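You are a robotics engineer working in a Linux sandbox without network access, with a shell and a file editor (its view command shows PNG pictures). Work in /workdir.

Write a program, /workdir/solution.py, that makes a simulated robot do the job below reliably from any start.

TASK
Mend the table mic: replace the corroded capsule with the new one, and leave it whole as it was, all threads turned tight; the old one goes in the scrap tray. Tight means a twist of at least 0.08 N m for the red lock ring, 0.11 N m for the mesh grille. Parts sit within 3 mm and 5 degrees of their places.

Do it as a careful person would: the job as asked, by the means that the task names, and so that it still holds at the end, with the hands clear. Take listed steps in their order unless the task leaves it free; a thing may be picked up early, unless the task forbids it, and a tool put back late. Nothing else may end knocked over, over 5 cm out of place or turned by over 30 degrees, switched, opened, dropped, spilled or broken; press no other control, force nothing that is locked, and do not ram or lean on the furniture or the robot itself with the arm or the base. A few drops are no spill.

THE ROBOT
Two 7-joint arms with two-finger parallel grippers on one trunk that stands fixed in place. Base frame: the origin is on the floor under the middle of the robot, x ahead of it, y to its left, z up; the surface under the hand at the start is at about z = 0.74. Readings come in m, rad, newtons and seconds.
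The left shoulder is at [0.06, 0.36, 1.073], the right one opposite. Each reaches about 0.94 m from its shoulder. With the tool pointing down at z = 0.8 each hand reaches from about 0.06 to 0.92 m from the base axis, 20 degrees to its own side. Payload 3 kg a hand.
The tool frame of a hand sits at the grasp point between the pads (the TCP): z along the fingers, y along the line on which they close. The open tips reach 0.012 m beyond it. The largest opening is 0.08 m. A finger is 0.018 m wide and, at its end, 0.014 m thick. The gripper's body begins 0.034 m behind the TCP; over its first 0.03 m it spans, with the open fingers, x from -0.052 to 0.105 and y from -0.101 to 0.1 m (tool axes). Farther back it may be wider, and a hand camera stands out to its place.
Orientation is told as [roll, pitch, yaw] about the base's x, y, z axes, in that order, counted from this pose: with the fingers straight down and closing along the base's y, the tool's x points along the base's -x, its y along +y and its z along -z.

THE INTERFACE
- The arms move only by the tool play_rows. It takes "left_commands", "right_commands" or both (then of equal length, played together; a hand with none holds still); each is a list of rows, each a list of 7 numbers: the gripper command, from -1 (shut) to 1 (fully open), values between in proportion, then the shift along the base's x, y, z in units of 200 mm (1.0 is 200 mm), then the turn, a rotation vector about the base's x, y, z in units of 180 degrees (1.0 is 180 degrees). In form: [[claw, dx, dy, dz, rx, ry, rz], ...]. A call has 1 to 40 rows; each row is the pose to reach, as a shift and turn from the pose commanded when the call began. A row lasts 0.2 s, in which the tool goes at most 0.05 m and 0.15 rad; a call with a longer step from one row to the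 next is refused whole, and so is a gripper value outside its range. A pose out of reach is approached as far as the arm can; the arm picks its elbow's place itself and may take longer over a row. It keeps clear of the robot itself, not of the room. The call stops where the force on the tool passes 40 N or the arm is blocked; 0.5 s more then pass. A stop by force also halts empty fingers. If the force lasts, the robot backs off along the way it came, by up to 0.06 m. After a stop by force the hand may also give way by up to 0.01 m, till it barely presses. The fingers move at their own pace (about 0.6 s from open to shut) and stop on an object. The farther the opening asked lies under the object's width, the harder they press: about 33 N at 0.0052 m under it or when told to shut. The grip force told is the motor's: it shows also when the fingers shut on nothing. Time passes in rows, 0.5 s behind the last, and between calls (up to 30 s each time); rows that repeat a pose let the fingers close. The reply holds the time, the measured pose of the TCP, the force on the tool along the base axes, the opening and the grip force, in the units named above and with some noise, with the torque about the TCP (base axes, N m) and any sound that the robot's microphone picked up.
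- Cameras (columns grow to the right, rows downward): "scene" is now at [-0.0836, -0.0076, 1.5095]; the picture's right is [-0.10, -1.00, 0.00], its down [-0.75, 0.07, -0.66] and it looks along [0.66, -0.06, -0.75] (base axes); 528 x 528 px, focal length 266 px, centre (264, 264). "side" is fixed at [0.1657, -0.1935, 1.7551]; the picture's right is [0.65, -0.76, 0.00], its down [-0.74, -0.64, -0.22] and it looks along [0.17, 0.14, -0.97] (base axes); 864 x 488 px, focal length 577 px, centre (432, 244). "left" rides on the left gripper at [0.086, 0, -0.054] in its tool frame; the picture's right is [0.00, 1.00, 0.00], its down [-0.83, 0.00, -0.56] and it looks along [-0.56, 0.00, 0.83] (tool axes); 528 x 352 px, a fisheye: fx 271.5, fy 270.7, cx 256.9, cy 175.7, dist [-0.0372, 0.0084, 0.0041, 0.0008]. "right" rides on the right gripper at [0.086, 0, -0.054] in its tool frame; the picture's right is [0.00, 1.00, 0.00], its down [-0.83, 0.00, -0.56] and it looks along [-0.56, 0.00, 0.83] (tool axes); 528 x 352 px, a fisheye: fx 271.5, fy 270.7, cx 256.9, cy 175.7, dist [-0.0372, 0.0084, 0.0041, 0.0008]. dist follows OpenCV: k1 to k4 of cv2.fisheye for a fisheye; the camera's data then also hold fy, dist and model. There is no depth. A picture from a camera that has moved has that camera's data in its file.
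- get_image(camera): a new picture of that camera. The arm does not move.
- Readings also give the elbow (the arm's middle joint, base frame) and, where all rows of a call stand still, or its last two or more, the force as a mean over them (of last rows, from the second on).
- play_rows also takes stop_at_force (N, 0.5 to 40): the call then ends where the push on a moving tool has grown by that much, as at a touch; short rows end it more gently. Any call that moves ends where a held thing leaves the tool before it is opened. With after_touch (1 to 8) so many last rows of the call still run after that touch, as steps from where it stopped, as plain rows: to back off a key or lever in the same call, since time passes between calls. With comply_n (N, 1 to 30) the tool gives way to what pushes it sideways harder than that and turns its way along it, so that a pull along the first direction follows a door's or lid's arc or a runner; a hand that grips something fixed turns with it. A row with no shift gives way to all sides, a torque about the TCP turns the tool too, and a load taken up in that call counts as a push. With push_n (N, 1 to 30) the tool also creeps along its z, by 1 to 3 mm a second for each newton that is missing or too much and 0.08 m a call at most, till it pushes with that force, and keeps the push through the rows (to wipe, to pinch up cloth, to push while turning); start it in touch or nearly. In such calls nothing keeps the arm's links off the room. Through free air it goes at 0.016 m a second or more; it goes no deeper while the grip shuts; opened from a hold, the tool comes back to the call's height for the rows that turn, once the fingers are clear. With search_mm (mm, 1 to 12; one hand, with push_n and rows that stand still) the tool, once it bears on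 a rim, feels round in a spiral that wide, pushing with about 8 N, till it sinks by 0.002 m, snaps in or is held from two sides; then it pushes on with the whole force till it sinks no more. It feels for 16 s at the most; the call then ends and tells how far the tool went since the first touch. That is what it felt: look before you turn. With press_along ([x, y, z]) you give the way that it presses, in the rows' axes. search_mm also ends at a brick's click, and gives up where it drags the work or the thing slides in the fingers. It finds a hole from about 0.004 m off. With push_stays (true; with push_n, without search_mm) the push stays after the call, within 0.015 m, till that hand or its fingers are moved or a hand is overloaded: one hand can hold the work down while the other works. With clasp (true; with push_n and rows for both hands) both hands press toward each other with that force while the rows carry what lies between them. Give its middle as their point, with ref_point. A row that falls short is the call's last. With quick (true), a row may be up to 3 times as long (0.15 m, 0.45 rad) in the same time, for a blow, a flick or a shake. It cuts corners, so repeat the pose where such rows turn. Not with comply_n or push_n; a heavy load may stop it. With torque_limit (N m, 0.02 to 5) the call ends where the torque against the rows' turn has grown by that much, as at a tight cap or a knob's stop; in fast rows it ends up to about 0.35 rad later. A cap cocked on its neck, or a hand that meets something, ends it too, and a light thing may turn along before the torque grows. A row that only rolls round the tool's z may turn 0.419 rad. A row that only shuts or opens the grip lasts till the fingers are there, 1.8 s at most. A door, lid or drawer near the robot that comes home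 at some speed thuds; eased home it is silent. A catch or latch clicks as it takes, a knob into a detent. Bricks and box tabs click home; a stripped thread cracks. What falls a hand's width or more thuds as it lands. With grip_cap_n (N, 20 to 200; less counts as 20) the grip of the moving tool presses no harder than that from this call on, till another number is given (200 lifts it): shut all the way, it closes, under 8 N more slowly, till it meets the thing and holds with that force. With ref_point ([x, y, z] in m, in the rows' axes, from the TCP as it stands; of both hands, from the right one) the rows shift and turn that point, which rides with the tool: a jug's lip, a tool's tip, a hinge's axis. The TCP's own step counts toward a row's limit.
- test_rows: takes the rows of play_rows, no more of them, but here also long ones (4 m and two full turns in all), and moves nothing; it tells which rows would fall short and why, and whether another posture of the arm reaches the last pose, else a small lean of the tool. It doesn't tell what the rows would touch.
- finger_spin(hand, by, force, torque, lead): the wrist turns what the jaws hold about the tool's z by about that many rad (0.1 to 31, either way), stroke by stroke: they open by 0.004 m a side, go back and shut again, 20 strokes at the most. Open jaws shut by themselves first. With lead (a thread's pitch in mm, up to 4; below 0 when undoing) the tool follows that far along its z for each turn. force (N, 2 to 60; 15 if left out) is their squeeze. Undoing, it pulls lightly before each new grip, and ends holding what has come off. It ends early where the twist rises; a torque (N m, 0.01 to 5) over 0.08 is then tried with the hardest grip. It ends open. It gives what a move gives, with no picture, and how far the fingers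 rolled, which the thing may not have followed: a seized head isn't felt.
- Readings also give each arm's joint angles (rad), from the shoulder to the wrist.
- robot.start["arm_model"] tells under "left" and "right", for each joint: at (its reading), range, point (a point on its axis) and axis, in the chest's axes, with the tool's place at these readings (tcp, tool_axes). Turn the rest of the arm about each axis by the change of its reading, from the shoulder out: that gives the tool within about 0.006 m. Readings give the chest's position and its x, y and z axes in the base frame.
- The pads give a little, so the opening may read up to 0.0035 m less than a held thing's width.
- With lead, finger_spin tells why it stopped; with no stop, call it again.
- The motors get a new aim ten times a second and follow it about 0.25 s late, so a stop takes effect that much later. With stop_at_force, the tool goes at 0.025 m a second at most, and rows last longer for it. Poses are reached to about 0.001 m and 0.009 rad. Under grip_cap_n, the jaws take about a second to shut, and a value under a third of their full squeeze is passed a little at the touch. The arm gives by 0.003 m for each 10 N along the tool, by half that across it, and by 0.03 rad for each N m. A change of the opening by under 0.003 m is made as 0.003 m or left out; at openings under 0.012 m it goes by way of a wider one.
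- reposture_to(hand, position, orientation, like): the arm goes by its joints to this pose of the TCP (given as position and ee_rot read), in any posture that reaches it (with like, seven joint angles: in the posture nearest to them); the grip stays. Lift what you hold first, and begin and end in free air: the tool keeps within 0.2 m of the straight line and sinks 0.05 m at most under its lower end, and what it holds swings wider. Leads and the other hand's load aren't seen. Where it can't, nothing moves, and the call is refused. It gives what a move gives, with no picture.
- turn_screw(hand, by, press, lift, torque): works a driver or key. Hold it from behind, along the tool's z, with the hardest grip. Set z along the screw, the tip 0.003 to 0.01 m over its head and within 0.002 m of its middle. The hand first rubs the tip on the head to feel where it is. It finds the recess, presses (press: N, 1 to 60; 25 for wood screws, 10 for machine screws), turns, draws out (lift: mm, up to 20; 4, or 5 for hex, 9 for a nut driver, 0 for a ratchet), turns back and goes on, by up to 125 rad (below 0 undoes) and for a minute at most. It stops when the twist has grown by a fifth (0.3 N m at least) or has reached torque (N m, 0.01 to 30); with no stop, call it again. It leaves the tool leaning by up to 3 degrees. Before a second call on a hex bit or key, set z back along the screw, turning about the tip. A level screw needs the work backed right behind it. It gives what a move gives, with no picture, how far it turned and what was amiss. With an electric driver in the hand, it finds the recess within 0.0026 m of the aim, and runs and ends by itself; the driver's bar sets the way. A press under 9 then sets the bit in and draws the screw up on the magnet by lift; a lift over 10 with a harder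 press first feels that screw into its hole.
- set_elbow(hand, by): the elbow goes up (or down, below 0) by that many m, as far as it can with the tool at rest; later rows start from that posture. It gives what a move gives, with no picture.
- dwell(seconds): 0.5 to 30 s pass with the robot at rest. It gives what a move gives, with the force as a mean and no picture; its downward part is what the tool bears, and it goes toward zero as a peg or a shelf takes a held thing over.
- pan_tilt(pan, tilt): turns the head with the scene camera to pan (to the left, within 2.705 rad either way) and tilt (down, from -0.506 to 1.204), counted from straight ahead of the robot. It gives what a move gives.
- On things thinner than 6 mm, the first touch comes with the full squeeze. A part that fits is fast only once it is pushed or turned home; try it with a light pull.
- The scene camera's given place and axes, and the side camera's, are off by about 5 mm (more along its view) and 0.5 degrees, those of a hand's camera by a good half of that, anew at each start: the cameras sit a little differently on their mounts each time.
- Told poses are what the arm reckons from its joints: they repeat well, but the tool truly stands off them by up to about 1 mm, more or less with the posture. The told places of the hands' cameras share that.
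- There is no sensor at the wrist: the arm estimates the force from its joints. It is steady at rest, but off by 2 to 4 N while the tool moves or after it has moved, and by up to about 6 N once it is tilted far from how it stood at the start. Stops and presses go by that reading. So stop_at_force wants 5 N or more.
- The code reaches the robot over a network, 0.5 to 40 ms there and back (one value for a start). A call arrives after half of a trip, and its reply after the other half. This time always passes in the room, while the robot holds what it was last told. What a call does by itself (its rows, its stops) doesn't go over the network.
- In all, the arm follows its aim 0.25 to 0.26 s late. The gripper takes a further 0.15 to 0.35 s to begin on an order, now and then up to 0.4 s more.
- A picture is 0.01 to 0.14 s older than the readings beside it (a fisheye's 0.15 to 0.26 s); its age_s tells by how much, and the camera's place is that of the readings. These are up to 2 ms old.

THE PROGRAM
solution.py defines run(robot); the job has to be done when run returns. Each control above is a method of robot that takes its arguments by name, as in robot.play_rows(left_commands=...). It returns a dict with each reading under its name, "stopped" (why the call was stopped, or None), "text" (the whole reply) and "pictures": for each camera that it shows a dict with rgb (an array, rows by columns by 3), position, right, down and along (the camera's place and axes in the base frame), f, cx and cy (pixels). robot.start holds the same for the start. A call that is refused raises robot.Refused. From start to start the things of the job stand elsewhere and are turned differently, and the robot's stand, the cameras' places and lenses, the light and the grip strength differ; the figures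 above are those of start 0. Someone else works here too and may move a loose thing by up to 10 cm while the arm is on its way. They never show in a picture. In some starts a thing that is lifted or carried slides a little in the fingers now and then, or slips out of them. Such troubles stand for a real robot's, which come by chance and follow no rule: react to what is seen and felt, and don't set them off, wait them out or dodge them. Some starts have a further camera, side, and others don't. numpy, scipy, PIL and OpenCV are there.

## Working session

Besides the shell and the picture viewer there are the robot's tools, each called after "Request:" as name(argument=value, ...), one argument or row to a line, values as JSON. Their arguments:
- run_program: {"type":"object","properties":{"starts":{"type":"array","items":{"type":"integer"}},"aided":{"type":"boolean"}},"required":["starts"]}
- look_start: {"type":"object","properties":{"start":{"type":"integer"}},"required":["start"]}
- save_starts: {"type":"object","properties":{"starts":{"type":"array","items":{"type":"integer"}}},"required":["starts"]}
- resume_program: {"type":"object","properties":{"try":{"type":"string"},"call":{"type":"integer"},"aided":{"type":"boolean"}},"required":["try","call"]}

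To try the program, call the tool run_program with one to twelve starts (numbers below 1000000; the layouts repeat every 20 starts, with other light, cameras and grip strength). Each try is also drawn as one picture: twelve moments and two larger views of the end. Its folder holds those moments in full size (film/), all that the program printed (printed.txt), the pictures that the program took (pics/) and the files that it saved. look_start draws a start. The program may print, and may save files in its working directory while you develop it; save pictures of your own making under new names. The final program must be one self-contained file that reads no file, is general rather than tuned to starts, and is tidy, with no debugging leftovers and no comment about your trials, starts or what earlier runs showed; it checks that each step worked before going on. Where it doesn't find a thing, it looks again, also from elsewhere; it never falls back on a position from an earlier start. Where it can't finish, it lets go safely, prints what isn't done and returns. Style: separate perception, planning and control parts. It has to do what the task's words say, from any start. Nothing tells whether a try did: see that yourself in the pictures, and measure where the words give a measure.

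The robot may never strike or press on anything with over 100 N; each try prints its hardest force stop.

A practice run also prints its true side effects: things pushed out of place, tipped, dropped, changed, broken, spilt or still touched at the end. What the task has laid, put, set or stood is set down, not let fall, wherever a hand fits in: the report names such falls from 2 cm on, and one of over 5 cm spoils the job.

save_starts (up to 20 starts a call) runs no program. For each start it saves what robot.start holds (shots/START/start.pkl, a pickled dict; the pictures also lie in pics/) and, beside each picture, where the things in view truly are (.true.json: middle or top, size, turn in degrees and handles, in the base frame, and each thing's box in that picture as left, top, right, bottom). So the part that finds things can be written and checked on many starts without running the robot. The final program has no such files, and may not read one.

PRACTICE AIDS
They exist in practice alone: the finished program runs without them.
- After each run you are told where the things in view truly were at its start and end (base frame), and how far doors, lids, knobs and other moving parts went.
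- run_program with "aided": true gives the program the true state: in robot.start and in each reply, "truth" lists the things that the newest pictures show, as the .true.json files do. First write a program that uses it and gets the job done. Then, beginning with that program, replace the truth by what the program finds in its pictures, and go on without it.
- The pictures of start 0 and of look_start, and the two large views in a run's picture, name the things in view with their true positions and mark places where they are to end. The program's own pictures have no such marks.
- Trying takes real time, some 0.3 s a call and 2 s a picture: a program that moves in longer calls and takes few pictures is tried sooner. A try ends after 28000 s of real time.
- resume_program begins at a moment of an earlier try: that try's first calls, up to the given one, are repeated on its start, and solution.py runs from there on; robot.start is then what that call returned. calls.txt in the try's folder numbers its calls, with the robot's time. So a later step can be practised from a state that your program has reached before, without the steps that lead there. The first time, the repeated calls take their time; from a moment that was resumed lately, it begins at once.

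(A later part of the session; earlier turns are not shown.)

```bash
cd /workdir && cat src/z_dev.py dev/inject.py dev/l3.sh dev/dl.py dev/pl.py dev/ed.py; ls runs | tail -20
```

```text
# ---- dev wrapper
import pickle, time, builtins, traceback
np.set_printoptions(suppress=True, precision=3, linewidth=250)
def log(*a):
    with open('log.txt', 'a') as f: f.write(' '.join(f'{v:.3f}' if isinstance(v, float) else str(v) for v in a) + '\n')
NOTE = log
SPY = [None]
def DRAW(scene): pass
def CHECK(mic, part):
    spy = SPY[0]
    t, m = spy.thing({'old capsule': 'corroded', 'new capsule': 'new'}.get(part.name, part.name)), spy.thing('table mic')
    true = ((np.array(t['centre']) - [*m['centre'][:2], 0.749]) * 1000, t['tilt']) if t and m else ''
    return f"   CHECK part-mic est {(part.middle - mic) * 1000} tilt {np.degrees(angle_between(part.axis, UP)):.1f} true {true}"
class Spy:
    def __init__(s, r):
        s._r = r; s.start = r.start; s.Refused = r.Refused; s.n = 0; s.k = 0; s.last = r.start; s.truth = r.start.get('truth'); s.t0 = time.process_time(); s.seen = {}
    def __getattr__(s, name):
        f = getattr(s._r, name)
        def call(**kw):
            cpu = time.process_time() - s.t0; cpu = f'cpu {cpu:.1f}' if cpu > 1 else ''
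            r = f(**kw); s.n += 1
            if r.get('truth'): s.truth = r['truth']
            opts = {k: v for k, v in kw.items() if not k.endswith('_commands')}
            if 'left_position' in r:
                s.last = r
                h = 'left' if 'left_commands' in kw else 'right' if 'right_commands' in kw else kw.get('hand', 'left')
                extra = [l[:150] for l in r['text'].split('\n') if not l.startswith(('t:', 'left_', 'right_', 'chest', 'head ')) and 'allow a turn' not in l and 'so far' not in l]
                log(f"#{s.n}", str(r['t']), h[0], len(kw.get(h + '_commands', [])), r[h + '_position'], np.round(np.degrees(r[h + '_ee_rot'][::-1]), 1).tolist(), 'F', r.get(h + '_mean force', r[h + '_contact_force']), 'Tz', str(r[h + '_wrist_torque'][2]), 'w', str(r[h + '_width']), 'g', str(r[h + '_gripper_force']), opts or '', extra or '', cpu)
            elif name == 'get_image':
                s.k += 1; cam = kw['camera']; job = SPY[1]
                state = None
                if job.bench:
                    b = job.bench
                    state = dict(board=(b.board.centre.copy(), b.board.heading, b.board.half), tray=b.tray and (b.tray.centre, b.tray.heading, b.tray.half), mic=b.mic, mounted=list(b.mounted),
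                                 loose={k: (v.base, v.axis) for k, v in b.loose.items()},
                                 arms={a.side: dict(cam=a.camera_error, pos=a.position_error, yaw=a.aim.yaw, held=a.held and (a.held.name, a.held.base, a.held.axis)) for a in job.arms})
                pickle.dump(dict(pic=r['pictures'][cam], truth=r.get('truth'), state=state, reply={k: v for k, v in s.last.items() if k != 'pictures'}), open(f'x{s.k:03d}_{cam}.pkl', 'wb'))
                log(f'#{s.n} pic x{s.k:03d}', cam, cpu)
                for t in r.get('truth') or []:
                    if 'tilt' in t and any(k in t['name'] for k in ('capsule', 'grille', 'foam', 'ring', 'table mic', 'tray')):
                        now = (t['centre'], t['tilt'], t['yaw'] if 'mic' in t['name'] else 0)
                        old = s.seen.get(t['name'])
                        if old is None or np.abs(np.subtract(old[0], now[0])).max() > 0.0015 or abs(old[1] - now[1]) > 2 or abs(old[2] - now[2]) > 1:
                            s.seen[t['name']] = now; log('      T', t['name'], t['centre'], 'yaw', str(t['yaw']), 'tilt', t['tilt'])
            elif 'short' in r['text'] or name != 'test_rows' or cpu:
                log(f'#{s.n}', name, r['text'][:170], cpu)
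            s.t0 = time.process_time()
            return r
        return call
    def thing(s, name):
        for t in s.truth or []:
            if name in t['name'] and 'centre' in t: return t
RESUME = None
def plain(o):
    if isinstance(o, (Bench, Slab, Pose)): return ('obj', type(o).__name__, {k: plain(v) for k, v in o.__dict__.items()})
    if isinstance(o, Body): return ('body', o.name, o.base, o.axis)
    if isinstance(o, dict): return {k: plain(v) for k, v in o.items()}
    return o
def rich(o):
    if isinstance(o, tuple) and o and isinstance(o[0], str) and o[0] == 'obj':
        c = globals()[o[1]]; x = c.__new__(c); x.__dict__.update({k: rich(v) for k, v in o[2].items()}); return x
    if isinstance(o, tuple) and o and isinstance(o[0], str) and o[0] == 'body': return Body(*o[1:])
    if isinstance(o, dict): return {k: rich(v) for k, v in o.items()}
    return o
class DevJob(Job):
    MOST_SETBACKS = 8
    def next_step(s):
        if s.bench:
            st = dict(job={k: plain(v) for k, v in s.__dict__.items() if k not in ('robot', 'left', 'right', 'arms', 'planner', 'calibrated')}, cal=[a.side for a in s.calibrated],
                      arms=[{k: plain(v) for k, v in a.__dict__.items() if k not in ('robot', 'reply', 'sounds')} for a in s.arms], n=s.robot.n, k=s.robot.k)
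            pickle.dump(st, open(f'state{s.robot.n:04d}.pkl', 'wb'))
        return super().next_step()
def run(robot):
    spy = Spy(robot)
    if RESUME:
        st = pickle.load(open(RESUME, 'rb')); job = DevJob.__new__(DevJob); job.__dict__.update(rich(st['job'])); job.robot = spy; job.arms = []
        for d in st['arms']:
            a = Arm.__new__(Arm); a.__dict__.update(rich(d)); a.robot = spy; a.sounds = job.sounds
            a.reply = robot.start if 'left_position' in robot.start else spy.dwell(seconds=0.5); job.arms.append(a)
        job.left, job.right = job.arms; job.calibrated = [a for a in job.arms if a.side in st['cal']]; job.planner = Planner(job.bench, job.arms); spy.n, spy.k = st['n'], st['k']
    else:
        job = DevJob(spy)
    SPY[:] = [spy, job]
    if "PATCH" in globals(): PATCH(job)
    try:
        job.run()
    except Exception:
        log(traceback.format_exc()); raise
DevJob.MOST_SETBACKS = 18
DevJob.MOST_ALIKE = 7
_play0 = Arm._play
INJ = dict(n=0, rng=None, p=0.2, q=0.05, most=6)
def _play1(self, path, **options):
    if INJ['rng'] is None: INJ['rng'] = np.random.default_rng(int(self.robot.start['pictures']['scene']['rgb'].sum()) if 'scene' in self.robot.start['pictures'] else 1)
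    rng = INJ['rng']
    if self.held and not options and INJ['n'] < INJ['most'] and path[0][0].position[2] + path[-1][0].position[2] > 1.68 and rng.random() < INJ['p' if len(path) >= 6 else 'q']:
        k = int(rng.integers(0, max(1, len(path) - 3))); INJ['n'] += 1
        log('INJECT', self.held.name, path[k][0].position)
        held, opening = self.held, self.opening
        self.held = None
        _play0(self, path[:k + 1] + [(path[k][0], self.held_width + 7 * MM)] * 4)
        self.held = held
        return _play0(self, [(self.aim, opening)] * 4 + (path[k + 1:] if PARTS[held.name].squash else []))
    return _play0(self, path, **options)
Arm._play = _play1
#!/bin/bash
# l3.sh run k before after keep : compact lines round the k-th setback, with finder notes of one part only
n=$(grep -n '!!!!!' /workdir/runs/$1/log.txt | sed -n "$2p" | cut -d: -f1)
sed -n "$((n-$3)),$((n+$4))p" /workdir/runs/$1/log.txt | awk -v k="$5" '/^(nest|mic|foam|grille|ring|old capsule|new capsule) [\[0-9]/ { if (index($0,k)!=1 || $0==last) next; last=$0 } /test_rows every/ {next} {print}' | sed "s/; the commanded pose.*//; s/{'stop_at_force': 7.0}/SF/; s/F \[[^]]*\] Tz [^ ]*//; s/(left hand)://; s/(right hand)://; s/the force on the tool changed by as much as was asked/force/; s/\.0,/,/g; s/\.0\]/]/g; s/cpu .*//" | cut -c1-${6:-140}
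import sys,glob,pickle,os,json
src=''.join(open('/workdir/src/'+f).read() for f in sorted(os.listdir('/workdir/src')) if f[1]=='_' and f[0]<'y' and f.endswith('.py'))
exec(compile(src,'sol','exec'))
from mont import mont
NOTES=[]
def NOTE(*a): NOTES.append(a)
np.set_printoptions(suppress=True,precision=2,linewidth=200)
def hand_of(rep,side):
    ax=Rotation.from_euler('xyz',rep[side+'_ee_rot']).as_matrix()@FINGERS_DOWN
    return Hand(Pose.of(rep[side+'_position'],ax,0),rep[side+'_width'])
def V(f,e=np.zeros(6)):
    f=sorted(glob.glob('/workdir/runs/'+f+'*.pkl'))[0]; d=pickle.load(open(f,'rb'))
    v=View(d['pic'],[hand_of(d['reply'],s) for s in ('left','right')] if 'scene' not in f else [],e); v.truth=d['truth']; v.file=f; v.reply=d['reply']; return v
def T(v,name):
    for t in v.truth or []:
        if name in t['name'] and 'centre' in t: return np.array(t['centre'])
def overlay(v,bodies,size=400,focus=None,pad=8):
    P=[v.outline(b,bodies) for b in bodies]; uv=v.project(np.vstack([p[0] for p in P])); n=np.vstack([p[1] for p in P])
    f=uv if focus is None else v.project(focus.outline(v.eye,0.002)[0])
    if not len(uv): return np.zeros((size,size,3),np.uint8)
    off,w=v.photo.nearest_edges(uv,n,1.5); c=(f.max(0)+f.min(0))/2; R=(f.max(0)-f.min(0)).max()/2+pad; k=size/2/R
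    M=np.array([[k,0,size/2-k*c[0]],[0,k,size/2-k*c[1]]]); im=v.picture['rgb'][...,::-1]/255.; im=im/np.percentile(im,99)
    im=cv2.warpAffine((255*np.clip(im,0,1)**0.7).astype(np.uint8),M,(size,size),flags=cv2.INTER_CUBIC)
    for p,o,ww in zip(uv,off,w): cv2.circle(im,tuple(np.round((p-c)*k+size/2).astype(int)),1,(0,255,0) if ww>0.2 and abs(o)<0.8 else (0,0,255),-1)
    return im
def show(ims,cols=4): mont(ims,'/workdir/pics/m.png',cols,1)
def reshape(name,sec):
    sh=SHAPES[name]; SHAPES[name]=Shape(*[(r,z,c,k) for (r,z),c,k in zip(sec,sh.creases,sh.colours)])
def profile_fit(name,scenes,groups,reach=2,sig=0.6):
    """groups: list of (coord, [corner indices]) that move together; scenes: (view,bodies)"""
    sh=SHAPES[name]; J=[];r=[];W=[]
    for v,bodies in scenes:
        bodies=[Body(b.name,b.base,b.axis) for b in bodies]
        for b in bodies:
            if b.name!=name: continue
            P,n=v.outline(b,bodies)
            if not len(P): continue
            uv=v.project(P); off,w=v.photo.nearest_edges(uv,n,reach); rz=np.stack(b.polar(P),1)
            A=sh.section[:-1]; D=np.diff(sh.section,axis=0); t=np.clip(((rz[:,None]-A)*D).sum(2)/((D*D).sum(1)+1e-15),0,1)
            i=np.linalg.norm(A+t[...,None]*D-rz[:,None],axis=2).argmin(1); t=t[np.arange(len(i)),i]
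            out=unit(P-b.base-rz[:,1:]*b.axis); g=[((v.project(P+d*1e-5)-uv)*n).sum(1)/1e-2 for d in (out,b.axis)]
            J.append(np.stack([g[c]*(np.isin(i,ix)*(1-t)+np.isin(i+1,ix)*t) for c,ix in groups],1)); r.append(-off); W.append(w)
    J=np.vstack(J);r=np.concatenate(r);W=np.concatenate(W);d=np.zeros(len(groups))
    for it in range(8):
        w=W/(1+((r+J@d)/0.6)**2)**2; H=J.T@(J*w[:,None]); d=-np.linalg.solve(H/10+np.eye(len(d))/sig**2,J.T@(w*r)/10)
    sec=sh.section/MM
    for (c,ix),dd in zip(groups,d): sec[ix,c]+=dd
    reshape(name,sec); return sec
def DRAW(s): LAST.append(s)
LAST=[]
def S(f):
    """view, bench, arm info from a job picture"""
    f=sorted(glob.glob('/workdir/runs/'+f+'*.pkl'))[0]; d=pickle.load(open(f,'rb')); st=d['state']; side='left' if f.endswith('left.pkl') else 'right'
    B=Bench(Slab(*st['board'])); B.tray=st['tray'] and Slab(*st['tray']); B.mic=st['mic']; B.mounted=st['mounted']; B.loose={k:Body(k,*v) for k,v in st['loose'].items()}
    hands={}
    for s in ('left','right'):
        h=hand_of(d['reply'],s); hands[s]=Hand(h.pose.shifted(-st['arms'][s]['pos']),h.opening)
    a=st['arms'][side]; pic={**d['pic'],'position':d['pic']['position']-a['pos']}
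    v=View(pic,[hands[side],hands['left' if side=='right' else 'right']],a['cam']); v.truth=d['truth']; v.file=f
    v.load=a['held'] and Body(*a['held']).in_base(hands[side].pose)
    return v,B
def rgb(v): return v.picture['rgb'][...,::-1].copy()
"""offline job from a state file"""
import sys; sys.path.insert(0,'/workdir/dev')
from dl import *
def rich(o):
    if isinstance(o, tuple) and o and isinstance(o[0], str) and o[0] == 'obj':
        c = globals()[o[1]]; x = c.__new__(c); x.__dict__.update({k: rich(v) for k, v in o[2].items()}); return x
    if isinstance(o, tuple) and o and isinstance(o[0], str) and o[0] == 'body': return Body(*o[1:])
    if isinstance(o, dict): return {k: rich(v) for k, v in o.items()}
    return o
def planner(run,i=-1):
    f=sorted(glob.glob(f'/workdir/runs/{run}/state*.pkl'))[i]; st=pickle.load(open(f,'rb')); B=rich(st['job']['bench']); arms=[]
    for d in st['arms']:
        a=Arm.__new__(Arm); a.__dict__.update(rich(d)); arms.append(a)
    return Planner(B,arms),B,arms
def sub(path, old, new):
    path='/workdir/src/'+path; s=open(path).read()
    assert s.count(old)==1, (path, s.count(old), old)
    open(path,'w').write(s.replace(old,new))
def block(path, start, end, new):
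    path='/workdir/src/'+path; s=open(path).read()
    assert s.count(start)==1, (s.count(start), start)
    i=s.index(start); j=s.index(end,i+1) if end else len(s)
    open(path,'w').write(s[:i]+new+s[j:])
024_start169
024_start172
024_start175
024_start178
025_start161
025_start162
025_start164
025_start167
025_start171
025_start173
025_start175
025_start178
026_start162
026_start166
026_start168
026_start170
026_start171
026_start173
026_start177
026_start178
```

```bash
cd /workdir && grep -n '!!!!!\|INJECT\|=====' runs/026_start171/log.txt | cut -c1-140; ls runs/026_start171 | head -5
```

```text
1:===== find_bench []
2:===== calibrate ['right']
29:===== calibrate ['left']
51:===== search ['new capsule']
58:===== take_off ['grille']
83:INJECT grille [0.469 0.004 0.932]
86:!!!!! the grille slipped out of the fingers
91:===== search ['grille']
106:===== take_off ['grille']
144:INJECT grille [0.538 0.1   0.958]
147:!!!!! the grille slipped out of the fingers
152:===== search ['grille']
186:===== take_off ['foam']
224:===== take_off ['ring']
254:INJECT ring [0.534 0.265 0.914]
257:!!!!! the ring slipped out of the fingers
262:===== search ['ring']
301:===== take_off ['old capsule']
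323:!!!!! the old capsule slipped out of the fingers
328:===== search ['old capsule']
369:===== scrap []
379:!!!!! the old capsule is no longer as it was
384:===== search ['old capsule']
400:===== scrap []
421:INJECT old capsule [0.626 0.335 0.884]
424:!!!!! the old capsule slipped out of the fingers
429:===== search ['old capsule']
469:===== scrap []
484:INJECT old capsule [0.627 0.334 0.794]
501:===== put_on ['new capsule']
530:!!!!! the new capsule had to be moved for a better grip
535:===== put_on ['new capsule']
571:INJECT new capsule [ 0.483 -0.     0.889]
595:!!!!! the new capsule is not to be seen in the hand
608:!!!!! the right hand was stopped in row 4 (right hand): the force on the tool passed its limit at 42 N (the readings are from after the 
619:!!!!! the right hand was stopped in row 4 (right hand): the force on the tool passed its limit at 40 N (the readings are from after the 
628:!!!!! the right hand was stopped in row 4 (right hand): the force on the tool passed its limit at 40 N (the readings are from after the 
637:!!!!! the right hand was stopped in row 4 (right hand): the force on the tool passed its limit at 40 N (the readings are from after the 
646:!!!!! the right hand was stopped in row 4 (right hand): the force on the tool passed its limit at 40 N (the readings are from after the 
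655:!!!!! the right hand was stopped in row 4 (right hand): the force on the tool passed its limit at 40 N (the readings are from after the 
664:!!!!! the right hand was stopped in row 4 (right hand): the force on the tool passed its limit at 40 N (the readings are from after the 
675:!!!!! the right hand was stopped in row 4 (right hand): the force on the tool passed its limit at 40 N (the readings are from after the 
calls.txt
film
film.png
log.txt
pics
```

```bash
cd /workdir && grep -n '!!!!!\|INJECT\|=====' runs/026_start177/log.txt | cut -c1-140; grep -n '!!!!!\|INJECT\|=====' runs/026_start170/log.txt | cut -c1-140
```

```text
1:===== find_bench []
2:===== calibrate ['right']
29:===== calibrate ['left']
52:===== search ['new capsule']
62:===== take_off ['grille']
104:===== take_off ['foam']
140:===== take_off ['ring']
174:INJECT ring [0.381 0.193 0.914]
177:!!!!! the ring slipped out of the fingers
182:===== search ['ring']
217:===== take_off ['old capsule']
239:INJECT old capsule [0.483 0.137 0.901]
242:!!!!! the old capsule slipped out of the fingers
247:===== search ['old capsule']
295:===== scrap []
325:===== put_on ['new capsule']
339:INJECT new capsule [ 0.525 -0.135  0.889]
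342:!!!!! the new capsule slipped out of the fingers
347:===== search ['new capsule']
382:===== put_on ['new capsule']
407:INJECT new capsule [ 0.373 -0.1    0.888]
418:!!!!! the new capsule slipped out of the fingers
425:===== search ['new capsule']
458:===== put_on ['new capsule']
471:!!!!! the fingers did not close on the new capsule
476:===== search ['new capsule']
483:===== put_on ['new capsule']
498:!!!!! the fingers did not close on the new capsule
503:===== search ['new capsule']
511:===== put_on ['new capsule']
526:!!!!! the fingers did not close on the new capsule
531:===== search ['new capsule']
539:===== put_on ['new capsule']
553:!!!!! the fingers did not close on the new capsule
558:===== search ['new capsule']
565:===== put_on ['new capsule']
577:!!!!! the fingers did not close on the new capsule
582:===== search ['new capsule']
590:===== put_on ['new capsule']
604:!!!!! the fingers did not close on the new capsule
609:===== search ['new capsule']
617:===== put_on ['new capsule']
629:!!!!! the fingers did not close on the new capsule
1:===== find_bench []
2:===== calibrate ['right']
29:===== calibrate ['left']
51:===== search ['new capsule']
58:===== take_off ['grille']
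91:INJECT grille [0.506 0.131 0.887]
94:!!!!! the grille slipped out of the fingers
99:===== search ['grille']
127:!!!!! the fingers did not close on the grille
132:===== search ['grille']
159:!!!!! the fingers did not close on the grille
163:===== search ['grille']
190:!!!!! the fingers did not close on the grille
195:===== search ['grille']
229:===== take_off ['foam']
251:INJECT foam [0.428 0.357 0.92 ]
257:!!!!! the foam slipped out of the fingers
262:===== search ['foam']
296:===== take_off ['ring']
341:===== take_off ['old capsule']
359:INJECT old capsule [0.385 0.041 0.901]
362:!!!!! the old capsule slipped out of the fingers
367:===== search ['old capsule']
415:===== scrap []
424:!!!!! the old capsule is no longer as it was
429:===== search ['old capsule']
439:===== scrap []
448:!!!!! the old capsule is no longer as it was
453:===== search ['old capsule']
463:===== search ['grille']
501:===== scrap []
510:!!!!! the old capsule is no longer as it was
515:===== search ['old capsule']
525:===== scrap []
534:!!!!! the old capsule is no longer as it was
539:===== search ['old capsule']
549:===== scrap []
558:!!!!! the old capsule is no longer as it was
563:===== search ['old capsule']
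573:===== scrap []
582:!!!!! the old capsule is no longer as it was
587:===== search ['old capsule']
597:===== scrap []
606:!!!!! the old capsule is no longer as it was
```

```bash
cd /workdir && dev/l3.sh 026_start171 8 36 26 "new capsule" 170
```

```text
mating 0.437 [0.677 0.692] [ -3.029  -0.677 115.518  -3.032   1.969 116.23 ] [-0.975  1.838 -0.297]
   CHECK part-mic est [ -3.722   0.777 133.729] tilt 0.3 true (array([ -4.,   1., 133.]), 0)
#366 632.1 r 3 [0.4831, -0.0008, 0.8889] [119.9, -75.9, 0.2]  w 0.0156 g 43.5   
#367 pic x065 right 
      T new capsule [0.48, 0.005, 0.881] yaw -53.0 tilt 0
#368 pic x066 left 
mating 0.461 [0.681 0.695] [  0.368  -1.435 114.792  -0.106  -0.125 115.492] [-0.726  1.304 -0.234]
   CHECK part-mic est [ -0.218  -0.506 132.992] tilt 0.5 true (array([  0.,   0., 132.]), 0)
INJECT new capsule [ 0.483 -0.     0.889]
#369 636.0 r 5 [0.4842, -0.0006, 0.8886] [119, -75.5, 1.1]  w 0.0226 g 0.1   
#370 637.7 r 4 [0.4841, -0.0006, 0.8887] [119, -75.5, 1.2]  w 0.0154 g 44.1   
#371 638.9 r 3 [0.4835, -0.0002, 0.8889] [119.2, -75.3, 0.9]  w 0.0154 g 43.5   
#372 639.8 r 2 [0.483, -0.0004, 0.8871] [119.1, -75.4, 1]  w 0.0154 g 43.8 SF ['heard: snap', "stopped in row 2  force
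#373 641.2 r 6 [0.4829, -0.0005, 0.8871] [119.6, -75.5, 0.5]  w 0.0154 g 43.8 SF ["stopped in row 4  force
#374 642.4 r 3 [0.483, -0.0003, 0.8872] [120, -75.4, 0.6]  w 0.0154 g 44.6   
#375 643.5 r 3 [0.4835, 0.0002, 0.8875] [119.1, -75.2, 1.1]  w 0.0154 g 43.7   
#376 644.6 r 3 [0.4836, 0.0006, 0.8888] [119.5, -75.2, 0.6]  w 0.0154 g 44.2   
#377 pic x067 right 
      T new capsule [0.48, 0.006, 0.862] yaw -53.0 tilt 1
      T table mic [0.48, 0.006, 0.802] yaw 57.0 tilt 1
#378 pic x068 left 
mating 0.151 [0.646 0.532] [ -5.894   9.068 101.729  -7.782  13.169 105.755] [-2.778  4.993  1.403]
   CHECK part-mic est [ -6.225   9.462 122.842] tilt 12.5 true (array([  0.,   0., 113.]), 1)
#379 648.0 r 4 [0.4881, -0.0057, 0.9031] [119, -63.1, 1.6]  w 0.0154 g 43.9   
#380 649.1 r 3 [0.4876, -0.0053, 0.902] [119, -63.1, 1.6]  w 0.0154 g 44.2   
#381 pic x069 right 
      T new capsule [0.486, -0.002, 0.874] yaw -52.0 tilt 1
      T table mic [0.485, -0.002, 0.814] yaw 58.0 tilt 1
#382 pic x070 left 
!!!!! the new capsule is not to be seen in the hand
#384 650.7 l 4 [0.5485, 0.1286, 0.9483] [-119.6, -41.9, -0.4]  w 0.08 g 0.1   
#386 655.3 l 20 [0.4226, 0.5098, 1.0925] [0.2, 0.1, 0.2]  w 0.08 g 0.2   
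#387 657.0 r 6 [0.4884, -0.0048, 0.9528] [119, -63.1, 1.5]  w 0.0154 g 43.9   
#389 664.1 r 30 [0.4849, -0.1342, 0.9] [-59.9, 22.2, 0.2]  w 0.0154 g 43.6   
#390 pic x071 right 
      T new capsule [0.478, -0.123, 0.876] yaw 129.0 tilt 0
      T table mic [0.479, -0.123, 0.817] yaw -121.0 tilt 0
#392 666.5 r 3 [0.4854, -0.134, 0.8999] [-60, 22.2, 0.1]  w 0.0154 g 44.1   
#393 667.8 r 6 [0.4864, -0.1351, 0.8662] [-59.6, 22.8, 0.3]  w 0.0154 g 44.1  ['stopped in row 4  the force on the tool passed its limit at 42 N (the readings are from af
!!!!! the right hand was stopped in row 4  the force on the tool passed its limit at 42 N (the readings are from after the stop)
#394 669.1 r 4 [0.4864, -0.1354, 0.8986] [-59.7, 22.5, 0.3]  w 0.0154 g 44.1   
#396 670.5 r 3 [0.4851, -0.1343, 0.8988] [-60.2, 22.4, -0.2]  w 0.0154 g 43.8   
#397 pic x072 right 
      T new capsule [0.479, -0.123, 0.893] yaw 129.0 tilt 1
      T table mic [0.479, -0.123, 0.833] yaw -121.0 tilt 1
#399 672.9 r 3 [0.4848, -0.1339, 0.8988] [-60.2, 22.1, -0.2]  w 0.0154 g 44.4   
#400 674.1 r 6 [0.4855, -0.1337, 0.8669] [-60.2, 22.2, -0.2]  w 0.0154 g 44.5  ['stopped in row 4  the force on the tool passed its limit at 40 N (the readings are from a
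!!!!! the right hand was stopped in row 4  the force on the tool passed its limit at 40 N (the readings are from after the stop)
#401 675.4 r 4 [0.4854, -0.1343, 0.8989] [-60.2, 22.2, -0.2]  w 0.0154 g 44.0   
#403 676.8 r 3 [0.4856, -0.1341, 0.8988] [-60.2, 22.1, -0.2]  w 0.0154 g 44.3   
```

```bash
cd /workdir && dev/l3.sh 026_start177 5 16 30 "new capsule" 170
```

```text
new capsule [(2.2, [-0.5, 0.8, -0.1]), (2.2, [-0.5, 0.8, -0.1])]
new capsule [(2.2, [-0.5, 0.8, -0.1]), (1.2, [-0.4, 0.9, -0.1])]
===== put_on ['new capsule']
#305 528.0 l 22 [0.4201, 0.5112, 1.0929] [0.1, 0.2, -0.2]  w 0.08 g 0.0   
#306 529.6 l 0 [0.4199, 0.5104, 1.0934] [0.1, 0, 0]  w 0.08 g 0.0 {'hand': 'left', 'position': [0.4201, 0.5101, 1.0931], 'orientation': [0, 0, 0], 'like': [-0.4, -0.5, 0,
#308 533.5 r 16 [0.4329, -0.1826, 0.8049] [-58.5, 44.1, 0.2]  w 0.08 g 0.0   
#309 535.1 r 1 [0.4328, -0.1827, 0.8049] [-58.5, 44.1, 0.2]  w 0.0378 g 0.0   
#310 pic x057 right 
new capsule [(1.9, [-0.5, 0.8, -0.1]), (1.9, [-0.5, 0.8, -0.1])]
#312 537.2 r 3 [0.4339, -0.1824, 0.8047] [-58.5, 44.1, 0.2]  w 0.0378 g 0.1   
#313 540.0 r 11 [0.4138, -0.1501, 0.7659] [-58.5, 44.1, 0.2]  w 0.0378 g 0.0 SF  
#314 541.3 r 1 [0.4136, -0.1498, 0.766] [-58.7, 43.6, 0]  w 0.0214 g 32.2   
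#315 542.4 r 1 [0.4136, -0.1498, 0.766] [-58.7, 43.6, 0]  w 0.0376 g 0.0   
!!!!! the fingers did not close on the new capsule
#316 543.5 r 1 [0.4136, -0.1498, 0.766] [-58.7, 43.6, 0]  w 0.0525 g 0.0   
#318 544.9 r 4 [0.4342, -0.1822, 0.8053] [-58.7, 43.6, 0]  w 0.0525 g 0.0   
#320 549.0 r 18 [0.4198, -0.5102, 1.0931] [0, 0.3, -0.3]  w 0.0525 g 0.0   
#321 550.1 r 1 [0.4197, -0.5102, 1.0931] [0, -0.2, -0.2]  w 0.08 g 0.0   
===== search ['new capsule']
#323 555.1 l 22 [0.4296, -0.151, 0.8882] [0, 20, 0.1]  w 0.08 g 0.0   
#324 pic x058 left 
new capsule [(2.2, [-0.5, 0.8, -0.1]), (2.2, [-0.5, 0.8, -0.1])]
new capsule [(2.2, [-0.5, 0.8, -0.1]), (2.3, [-0.5, 0.8, -0.1])]
===== put_on ['new capsule']
#326 561.5 l 22 [0.4211, 0.5114, 1.0929] [-0.1, 0.1, -0.2]  w 0.08 g 0.0   
#328 565.3 r 16 [0.4403, -0.1763, 0.8052] [-44.8, 44, 0]  w 0.08 g 0.1   
#329 566.4 r 1 [0.4402, -0.1763, 0.8052] [-44.8, 44, 0]  w 0.0399 g 0.1   
#330 pic x059 right 
new capsule [(2.1, [-0.5, 0.8, -0.1]), (2.1, [-0.5, 0.8, -0.1])]
#332 569.6 r 3 [0.4413, -0.1759, 0.8051] [-44.8, 44, 0]  w 0.0399 g 0.1   
#333 570.6 r 1 [0.4413, -0.1759, 0.8051] [-44.8, 44, 0]  w 0.0449 g 0.1   
#334 573.3 r 11 [0.4137, -0.1498, 0.7657] [-44.8, 44, 0]  w 0.0449 g 0.1 SF  
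#335 574.9 r 1 [0.4146, -0.1495, 0.7657] [-44.8, 44, 0]  w 0.021 g 32.0   
#336 576.0 r 1 [0.4146, -0.1495, 0.7657] [-44.8, 44, 0]  w 0.0451 g 0.1   
!!!!! the fingers did not close on the new capsule
#337 577.0 r 1 [0.4146, -0.1495, 0.7657] [-44.8, 44, 0]  w 0.0601 g 0.1   
#339 578.3 r 4 [0.4412, -0.1761, 0.8053] [-44.8, 44, 0]  w 0.0601 g 0.0   
#341 582.5 r 18 [0.4197, -0.5099, 1.093] [-0.1, -0.2, 0]  w 0.0601 g 0.1   
```

```bash
cd /workdir && cat runs/02[1-6]_*/log.txt | grep -o "heard: [a-z ,]*" | sort | uniq -c; grep -n 'heard\|=====' runs/026_start166/log.txt | cut -c1-60,150-260 | head -40; sed -n 316,327p runs/026_start171/log.txt | cut -c1-230
```

```text
     36 heard: pop
     30 heard: snap
     52 heard: thud
1:===== find_bench []
2:===== calibrate ['right']
29:===== calibrate ['left']
51:===== search ['new capsule']
59:===== take_off ['grille']
92:#74 134.0 l 12 [0.5934, -0.0429, 0.9586] [32.0, 0.0, -0.2
99:===== search ['grille']
135:===== take_off ['foam']
170:===== take_off ['ring']
213:===== take_off ['old capsule']
228:#162 294.1 l 1 [0.5187, -0.1955, 0.8686] [-0.2, -0.1, 0.
248:===== search ['grille']
258:===== search ['old capsule']
295:===== scrap []
320:===== put_on ['new capsule']
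362:===== press_capsule []
375:#259 451.1 l 17 [0.5199, -0.1956, 0.8907] [0.1, 0.1, 0.0 in row 17 (left hand): the force on the tool changed by as much as was asked; the commanded pose now lies on t
377:===== put_on ['ring']
416:===== search ['ring']
430:===== tighten ['ring']
463:===== put_on ['foam']
508:===== put_on ['grille']
546:===== tighten ['grille']
584:===== check []
#211 394.0 l 1 [0.4801, 0.0046, 0.8694] [0.1, -0.1, 0.0] F [-2.39, 0.25, 2.6] Tz 0.06 w 0.016 g 44.0   
#212 396.3 l 9 [0.4801, 0.0044, 0.8813] [0.1, -0.1, 0.0] F [-1.98, -0.84, 2.24] Tz -0.12 w 0.016 g 43.9   
#213 pic x039 left 
      T corroded capsule [0.48, 0.004, 0.874] yaw 47.0 tilt 0
lifted 0.600 [0. 0. 0.]
#214 397.3 l 2 [0.4801, 0.0044, 0.9002] [0.1, -0.1, 0.0] F [-2.2, -0.5, -0.5] Tz -0.02 w 0.016 g 44.5   
#216 399.5 l 14 [0.5924, 0.2551, 0.9011] [-0.1, -0.1, -0.4] F [-2.0, -1.6, 1.3] Tz 0.08 w 0.0 g 33.9  ['heard: thud', 'stopped in row 8 (left hand): the held thing left the tool; the commanded pose is now the measured one'] 
!!!!! the old capsule slipped out of the fingers
#217 400.6 l 1 [0.5924, 0.2553, 0.901] [-0.1, -0.2, -0.4] F [-2.12, -1.25, 1.49] Tz 0.08 w 0.015 g 0.1   
#219 402.0 l 4 [0.5923, 0.2561, 0.9554] [0.0, -0.2, -0.4] F [-1.1, -0.8, 1.2] Tz 0.02 w 0.015 g 0.2   
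#221 405.2 l 13 [0.4225, 0.5099, 1.0935] [-0.2, 0.0, -0.2] F [-0.76, -0.93, 1.26] Tz 0.04 w 0.015 g 0.0   
#222 406.5 l 1 [0.4225, 0.5099, 1.0934] [-0.2, 0.0, -0.2] F [-0.11, -1.21, 1.13] Tz 0.03 w 0.08 g 0.1   
```

```bash
cd /workdir && grep -n '!!!!!\|INJECT\|=====' runs/026_start162/log.txt | cut -c1-120 | head -50
```

```text
1:===== find_bench []
2:===== calibrate ['right']
29:===== calibrate ['left']
51:===== search ['new capsule']
59:===== take_off ['grille']
104:===== take_off ['foam']
140:===== take_off ['ring']
184:===== take_off ['old capsule']
219:===== put_on ['new capsule']
233:INJECT new capsule [ 0.356 -0.207  0.961]
236:!!!!! the new capsule slipped out of the fingers
241:===== search ['new capsule']
281:===== put_on ['new capsule']
307:!!!!! the new capsule had to be moved for a better grip
312:===== put_on ['new capsule']
335:!!!!! no pose for the next step is within reach
357:===== put_on ['new capsule']
380:!!!!! no pose for the next step is within reach
402:===== put_on ['new capsule']
444:===== press_capsule []
459:===== put_on ['ring']
506:===== tighten ['ring']
836:===== put_on ['foam']
854:INJECT foam [ 0.34  -0.038  0.919]
860:!!!!! the foam slipped out of the fingers
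865:===== search ['foam']
895:===== put_on ['foam']
910:INJECT foam [ 0.342 -0.041  0.791]
914:INJECT foam [0.321 0.058 0.927]
919:!!!!! the foam slipped out of the fingers
924:===== search ['foam']
955:===== put_on ['foam']
970:INJECT foam [ 0.34  -0.041  0.81 ]
977:!!!!! the foam slipped out of the fingers
982:===== search ['foam']
1013:===== put_on ['foam']
1027:INJECT foam [ 0.34  -0.04   0.791]
1035:!!!!! the foam slipped out of the fingers
1040:===== search ['foam']
1071:===== put_on ['foam']
1095:!!!!! the foam did not meet the ground
1105:!!!!! the foam did not meet the ground
1114:!!!!! the foam did not meet the ground
1122:!!!!! the foam did not meet the ground
1131:!!!!! the foam did not meet the ground
1139:!!!!! the foam did not meet the ground
1147:!!!!! the foam did not meet the ground
```

```bash
cd /workdir && sed -n '312,402p' runs/026_start162/log.txt | grep -v "^nest\|^grille\|^foam\|^ring\|^old" | sed "s/; the commanded pose.*//; s/{'stop_at_force': 7.0}/SF/; s/F \[[^]]*\] Tz [^ ]*//" | cut -c1-200 | head -48; sed -n '1040,1106p' runs/026_start162/log.txt | grep -v "^nest\|^grille\|^new\|^ring\|^old" | sed "s/; the commanded pose.*//; s/{'stop_at_force': 7.0}/SF/;" | cut -c1-170 | tail -34
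```

```text
===== put_on ['new capsule']
#232 405.1 r 36 [0.2512, 0.1827, 0.8109] [-119.9, 33.8, 0.3]  w 0.08 g 0.0   
#233 406.8 r 1 [0.2509, 0.1827, 0.811] [-119.9, 33.8, 0.3]  w 0.038 g 0.2   
#234 pic x039 right 
new capsule [(1.8, [-0.5, -0.9, -0.1]), (1.8, [-0.5, -0.9, -0.1])]
new capsule [(1.8, [-0.5, -0.9, -0.1]), (1.8, [-0.5, -0.9, -0.1])]
#235 test_rows every row is in reach cpu 1.7
#236 409.6 r 3 [0.2512, 0.1826, 0.811] [-119.6, 34.2, 0.0]  w 0.038 g 0.0   
#237 412.5 r 12 [0.2661, 0.2091, 0.7652] [-119.5, 34.2, 0.0]  w 0.038 g 0.0 SF  
#238 413.6 r 1 [0.267, 0.2092, 0.7652] [-119.5, 33.9, 0.2]  w 0.016 g 35.9   
#239 415.7 r 8 [0.2667, 0.2088, 0.8908] [-119.5, 33.9, 0.2]  w 0.016 g 35.9   
#240 test_rows right hand would fall short: row 2, 3, 4, 5, 6, 7, 8, 9 (row 2: joint 6 at its end (1 is at the shoulder); short by 0.04 m and 0.262 rad; another posture of the arm reach 
#241 test_rows right hand would fall short: row 2, 3, 4, 5, 6, 7, 8, 9, 10, 11 (row 2: joint 5, 6 at its end (1 is at the shoulder); short by 0.002 m and 0.454 rad; another posture of t 
#242 test_rows right hand would fall short: row 2, 3, 4, 5, 6, 7, 8, 9 (row 2: joint 5, 6 at its end (1 is at the shoulder); short by 0.036 m and 0.279 rad; another posture of the arm r 
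#243 test_rows right hand would fall short: row 2, 3, 4, 5, 6, 7, 8, 9, 10, 11 (row 2: joint 5, 6 at its end (1 is at the shoulder); short by 0.002 m and 0.454 rad; another posture of t 
#244 test_rows right hand would fall short: row 2, 3, 4, 5, 6, 7, 8 (row 2: joint 5, 6 at its end (1 is at the shoulder); short by 0.055 m and 0.367 rad; another posture of the arm reac 
#245 test_rows right hand would fall short: row 2, 3, 4, 5, 6, 7, 8, 9, 10 (row 2: joint 5, 6 at its end (1 is at the shoulder); short by 0.002 m and 0.454 rad; another posture of the a 
#246 test_rows right hand would fall short: row 2, 3, 4, 5, 6, 9 (row 2: joint 5, 6 at its end (1 is at the shoulder); short by 0.036 m and 0.297 rad; another posture of the arm reaches 
#247 test_rows right hand would fall short: row 2, 3, 4, 5, 6, 7, 8, 9, 10, 11 (row 2: joint 5, 6 at its end (1 is at the shoulder); short by 0.002 m and 0.454 rad; another posture of t 
#248 test_rows right hand would fall short: row 2, 3, 4, 5, 6 (row 2: joint 5, 6 at its end (1 is at the shoulder); short by 0.028 m and 0.244 rad; another posture of the arm reaches th 
#249 test_rows right hand would fall short: row 2, 3, 4, 5, 6, 7, 8, 9, 10, 11, 12 (row 2: joint 5, 6 at its end (1 is at the shoulder); short by 0.002 m and 0.454 rad; another posture  
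!!!!! no pose for the next step is within reach
#250 416.6 r 1 [0.2666, 0.209, 0.8908] [-119.5, 33.9, 0.2]  w 0.016 g 35.7   
#251 test_rows right hand would fall short: row 3, 4, 5, 6, 7, 8, 9, 10, 11 (row 3: the arm would meet the other arm; short by 0.002 m and 0.628 rad; another posture of the arm reaches  
#252 test_rows right hand would fall short: row 2, 3, 4, 5, 6, 7, 8, 9, 10, 11, 12, 13 (row 2: joint 5, 6 at its end (1 is at the shoulder); short by 0.001 m and 0.384 rad; another post 
#254 418.1 r 3 [0.2654, 0.21, 0.8909] [-120.0, 33.9, 0.2]  w 0.016 g 35.9   
#255 pic x040 right 
      T new capsule [0.27, 0.219, 0.885] yaw -16.0 tilt 98
#256 test_rows right hand would fall short: row 2, 3, 4, 5, 6, 7, 8, 9, 10, 11 (row 2: the arm would meet the other arm; short by 0.0 m and 0.052 rad; another posture of the arm reaches cpu 1.1
#257 test_rows right hand would fall short: row 2, 3, 4, 5, 6, 7, 8, 9, 10, 11, 12, 13 (row 2: joint 5, 6 at its end (1 is at the shoulder); short by 0.001 m and 0.384 rad; another post 
#259 420.4 r 3 [0.2655, 0.21, 0.8909] [-120.0, 33.9, 0.2]  w 0.016 g 35.5   
#260 422.1 r 6 [0.2649, 0.2104, 0.7837] [-120.0, 33.9, 0.2]  w 0.016 g 36.0   
#261 425.2 r 16 [0.2656, 0.2094, 0.7655] [-120.0, 33.9, 0.2]  w 0.0158 g 35.4 SF ["stopped in row 13 (right hand): the force on the tool changed by as much as was asked
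#262 426.6 r 9 [0.2655, 0.2093, 0.7655] [-120.0, 33.9, 0.2]  w 0.0158 g 35.8 SF ["stopped in row 5 (right hand): the force on the tool changed by as much as was asked
#263 427.6 r 1 [0.2655, 0.2092, 0.7654] [-120.2, 34.3, -0.1]  w 0.0309 g 0.0   
#264 429.3 r 6 [0.2498, 0.1824, 0.8104] [-120.1, 34.3, -0.1]  w 0.0309 g 0.0   
#265 pic x041 right 
      T new capsule [0.271, 0.218, 0.76] yaw -16.0 tilt 98
new capsule [(2.0, [-0.5, -0.9, -0.1]), (1.9, [-0.5, -0.9, -0.1])]
#267 437.8 r 38 [0.42, -0.5103, 1.0936] [0.3, 0.2, -0.3]  w 0.0309 g 0.1   
#268 439.3 r 1 [0.42, -0.5104, 1.0936] [-0.2, 0.2, -0.3]  w 0.08 g 0.1   
===== put_on ['new capsule']
#270 447.1 r 36 [0.2497, 0.183, 0.8108] [-120.4, 34.1, -0.4]  w 0.08 g 0.0   
#271 448.5 r 1 [0.2497, 0.1831, 0.8109] [-120.4, 34.1, -0.4]  w 0.038 g 0.1   
#272 pic x042 right 
new capsule [(2.0, [-0.5, -0.9, -0.1]), (2.0, [-0.5, -0.9, -0.1])]
new capsule [(2.0, [-0.5, -0.9, -0.1]), (2.0, [-0.5, -0.9, -0.1])]
#273 test_rows every row is in reach cpu 1.8
#827 test_rows every row is in reach cpu 2.8
#828 1215.2 l 19 [0.4215, 0.5098, 1.0941] [0.1, 0.2, 0.1] F [-1.73, -1.24, 0.69] Tz -0.02 w 0.08 g 0.1   
#830 1220.3 r 23 [0.3171, -0.0017, 0.8084] [120.0, 53.9, -0.1] F [-2.9, 1.25, -1.07] Tz 0.19 w 0.08 g 0.2   
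#831 1221.5 r 1 [0.3171, -0.0017, 0.8084] [120.0, 53.9, -0.1] F [-3.13, 1.66, -0.8] Tz 0.2 w 0.0481 g 0.1   
#832 pic x087 right 
foam [(2.1, [0.0, 0.0, 1.0]), (2.1, [0.0, 0.0, 1.0])]
foam [(2.1, [0.0, 0.0, 1.0]), (2.1, [0.0, 0.0, 1.0])]
#833 test_rows every row is in reach cpu 2.3
#834 1224.9 r 3 [0.3174, -0.0022, 0.8085] [120.0, 53.9, -0.1] F [-2.54, 1.16, -1.3] Tz 0.09 w 0.0481 g 0.1   
#835 1227.8 r 12 [0.3395, -0.0416, 0.7762] [120.0, 53.9, -0.1] F [-1.8, 1.5, -1.1] Tz 0.16 w 0.0481 g 0.0 SF  
#836 1228.9 r 1 [0.3395, -0.0409, 0.7755] [120.0, 53.9, 0.0] F [-3.78, 1.39, -1.63] Tz 0.37 w 0.0304 g 1.1   
#837 1229.8 r 2 [0.3396, -0.0408, 0.7756] [120.0, 53.9, -0.1] F [-4.9, 1.79, -2.18] Tz 0.35 w 0.0302 g 0.6   
#838 1232.2 r 9 [0.3397, -0.0417, 0.9275] [120.0, 53.8, -0.1] F [-2.5, -0.1, -2.1] Tz 0.13 w 0.0302 g 0.9   
#839 test_rows every row is in reach cpu 1.8
#840 1239.1 r 23 [0.2971, 0.169, 0.9278] [-30.4, 54.2, -0.4] F [-0.4, 0.95, -0.88] Tz 0.09 w 0.0302 g 0.9   
#841 pic x088 right 
      T yellow foam liner [0.296, 0.169, 0.917] yaw 119.0 tilt 1
in hand 0.809
#842 test_rows every row is in reach cpu 1.1
#843 1241.4 r 3 [0.297, 0.169, 0.9278] [-30.4, 54.2, -0.4] F [-0.2, 0.56, -0.81] Tz 0.1 w 0.0302 g 1.3   
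#844 1243.3 r 7 [0.2973, 0.1684, 0.7942] [-30.0, 53.9, 0.0] F [-1.9, 2.4, 0.3] Tz 0.13 w 0.0302 g 1.1   
#845 1246.8 r 15 [0.298, 0.1682, 0.7652] [-30.0, 53.9, 0.1] F [-1.0, 2.9, 3.3] Tz 0.03 w 0.0304 g 1.6 SF  
!!!!! the foam did not meet the ground
#846 1250.7 r 17 [0.2975, 0.1679, 0.9267] [-30.1, 53.9, -0.1] F [-0.7, 1.4, -2.2] Tz -0.08 w 0.0302 g 0.8   
#848 1252.0 r 3 [0.2975, 0.1682, 0.9275] [-30.1, 53.9, -0.1] F [-1.12, 0.31, -2.39] Tz -0.21 w 0.0302 g 1.4   
#849 pic x089 right 
      T yellow foam liner [0.296, 0.168, 0.927] yaw 120.0 tilt 0
in hand 0.848
#851 1253.9 r 3 [0.2975, 0.1682, 0.9275] [-30.1, 53.9, -0.1] F [-1.39, -0.41, -2.49] Tz -0.22 w 0.0302 g 0.5   
#852 1255.8 r 7 [0.2978, 0.1687, 0.7944] [-30.0, 53.9, 0.0] F [-1.2, -0.3, -0.7] Tz -0.08 w 0.0302 g 1.3   
#853 1259.8 r 16 [0.2974, 0.1683, 0.765] [-29.5, 54.1, 0.7] F [-1.1, 1.1, 1.5] Tz 0.17 w 0.0302 g 1.0 SF ["stopped in row 16 (right hand): the force on the tool changed b
#854 1260.5 r 1 [0.2975, 0.1684, 0.7646] [-30.1, 53.8, -0.1] F [-2.2, 0.1, 1.9] Tz 0.08 w 0.0302 g 1.1 SF  
!!!!! the foam did not meet the ground
#855 1264.4 r 17 [0.2973, 0.1682, 0.9269] [-30.4, 54.2, -0.4] F [-1.0, 1.2, -2.0] Tz -0.03 w 0.0302 g 0.9   
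```

```bash
cd /workdir && sed -n '506,836p' runs/026_start162/log.txt | grep "twist" | awk '{printf "%s:%s ", $2, $3}'; echo; sed -n '506,530p' runs/026_start162/log.txt | cut -c1-170
```

```text
0.216:0.070 0.328:0.010 0.369:0.000 0.453:0.130 0.522:-0.010 0.633:0.000 0.703:-0.110 0.716:-0.020 0.744:-0.030 0.953:-0.070 1.119:0.010 1.133:-0.010 1.147:-0.020 1.161:-0.010 1.272:-0.030 1.369:0.020 1.411:0.020 1.675:-0.020 1.772:0.020 1.897:0.010 2.203:-0.030 2.216:-0.010 2.453:-0.010 2.480:-0.010 2.591:0.010 2.633:0.010 2.730:-0.010 2.772:0.030 2.828:0.000 2.855:-0.020 2.897:0.020 2.939:-0.010 2.980:0.120 2.994:0.090 3.008:0.230 
===== tighten ['ring']
#384 610.3 l 9 [0.322, -0.1474, 0.9256] [36.0, -0.4, 0.1] F [-1.55, -1.29, -2.62] Tz -0.02 w 0.0462 g 0.1   
#385 611.4 l 1 [0.322, -0.1474, 0.9256] [36.0, -0.4, 0.1] F [-1.72, -1.21, -2.59] Tz -0.02 w 0.08 g 0.0   
#386 pic x058 left 
nest [(2.2, [0.0, 0.0, 1.0]), (2.2, [0.0, 0.0, 1.0])]
grille [(1.3, [-0.6, -0.8, 0.0]), (1.2, [-0.6, -0.8, 0.0]), (1.7, [-0.0, 0.0, 1.0]), (1.7, [0.0, 0.0, 1.0])]
mic 0.502 0.687 [-0.001 -0.001 -0.   ]
on mic ring 0.612 0.892 3.386 [ 0.162  0.034 -0.114]
#387 613.9 l 1 [0.322, -0.1474, 0.9256] [36.0, -0.4, 0.1] F [-1.79, -1.19, -2.64] Tz -0.02 w 0.046 g 0.0   cpu 1.0
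#388 614.8 l 2 [0.3207, -0.1474, 0.897] [36.0, 0.0, 0.0] F [-2.6, 0.8, -0.4] Tz 0.07 w 0.046 g 0.0   
#389 616.8 l 7 [0.3211, -0.1479, 0.8617] [36.1, -0.1, 0.1] F [0.9, 1.8, 1.4] Tz -0.02 w 0.046 g 0.1 {'stop_at_force': 7.0}  
#390 617.9 l 3 [0.3209, -0.1479, 0.8619] [36.1, -0.1, 0.1] F [0.72, 1.65, 1.45] Tz -0.02 w 0.046 g 0.0   
#391 619.0 l 3 [0.3209, -0.1479, 0.8618] [36.1, -0.1, 0.1] F [0.73, 1.63, 1.46] Tz -0.02 w 0.046 g 0.1   
#392 620.1 l 3 [0.3203, -0.1474, 0.8622] [36.1, -0.1, 0.1] F [-0.24, 1.78, 0.08] Tz -0.04 w 0.046 g 0.1   
#393 621.5 l 1 [0.3201, -0.147, 0.8623] [36.0, 0.1, -0.2] F [-1.32, 1.49, -0.6] Tz 0.0 w 0.0315 g 36.2   
#394 623.7 l 18 [0.3201, -0.147, 0.8621] [-31.8, 0.1, -0.2] F [0.3, -1.4, 0.8] Tz -0.06 w 0.0315 g 35.6 {'torque_limit': 0.35} ['stopped in row 6 (left hand): the torque 
#395 624.8 l 3 [0.3201, -0.147, 0.8621] [-36.8, 0.1, -0.2] F [-1.6, 0.5, 4.2] Tz -0.05 w 0.0315 g 36.5   
#396 625.9 l 3 [0.3201, -0.147, 0.8621] [-41.9, 0.1, -0.2] F [-1.4, 1.2, 2.1] Tz 0.1 w 0.0315 g 36.1   
#397 627.0 l 1 [0.3201, -0.1469, 0.8612] [-41.9, -0.3, 0.1] F [-1.23, 0.64, 0.53] Tz 0.03 w 0.0466 g 0.0   
twist 0.216 0.070
#398 628.6 l 1 [0.3201, -0.1469, 0.8613] [-41.9, 0.0, 0.0] F [-0.63, 0.6, -0.39] Tz -0.03 w 0.0317 g 36.1   
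#399 629.7 l 3 [0.3201, -0.1469, 0.8613] [-46.9, 0.0, 0.0] F [0.1, 0.2, 0.8] Tz -0.17 w 0.0317 g 36.2   
#400 630.9 l 3 [0.3201, -0.1469, 0.8613] [-51.8, 0.0, 0.0] F [-1.9, 0.4, 1.2] Tz -0.07 w 0.0317 g 36.0   
#401 632.0 l 3 [0.3201, -0.1469, 0.8613] [-56.7, 0.0, 0.0] F [-0.7, 0.8, 1.2] Tz 0.02 w 0.0317 g 35.4   
#402 633.1 l 3 [0.3201, -0.1469, 0.8613] [-61.8, 0.0, 0.0] F [-2.1, -1.2, 1.2] Tz -0.05 w 0.0317 g 36.1   
```

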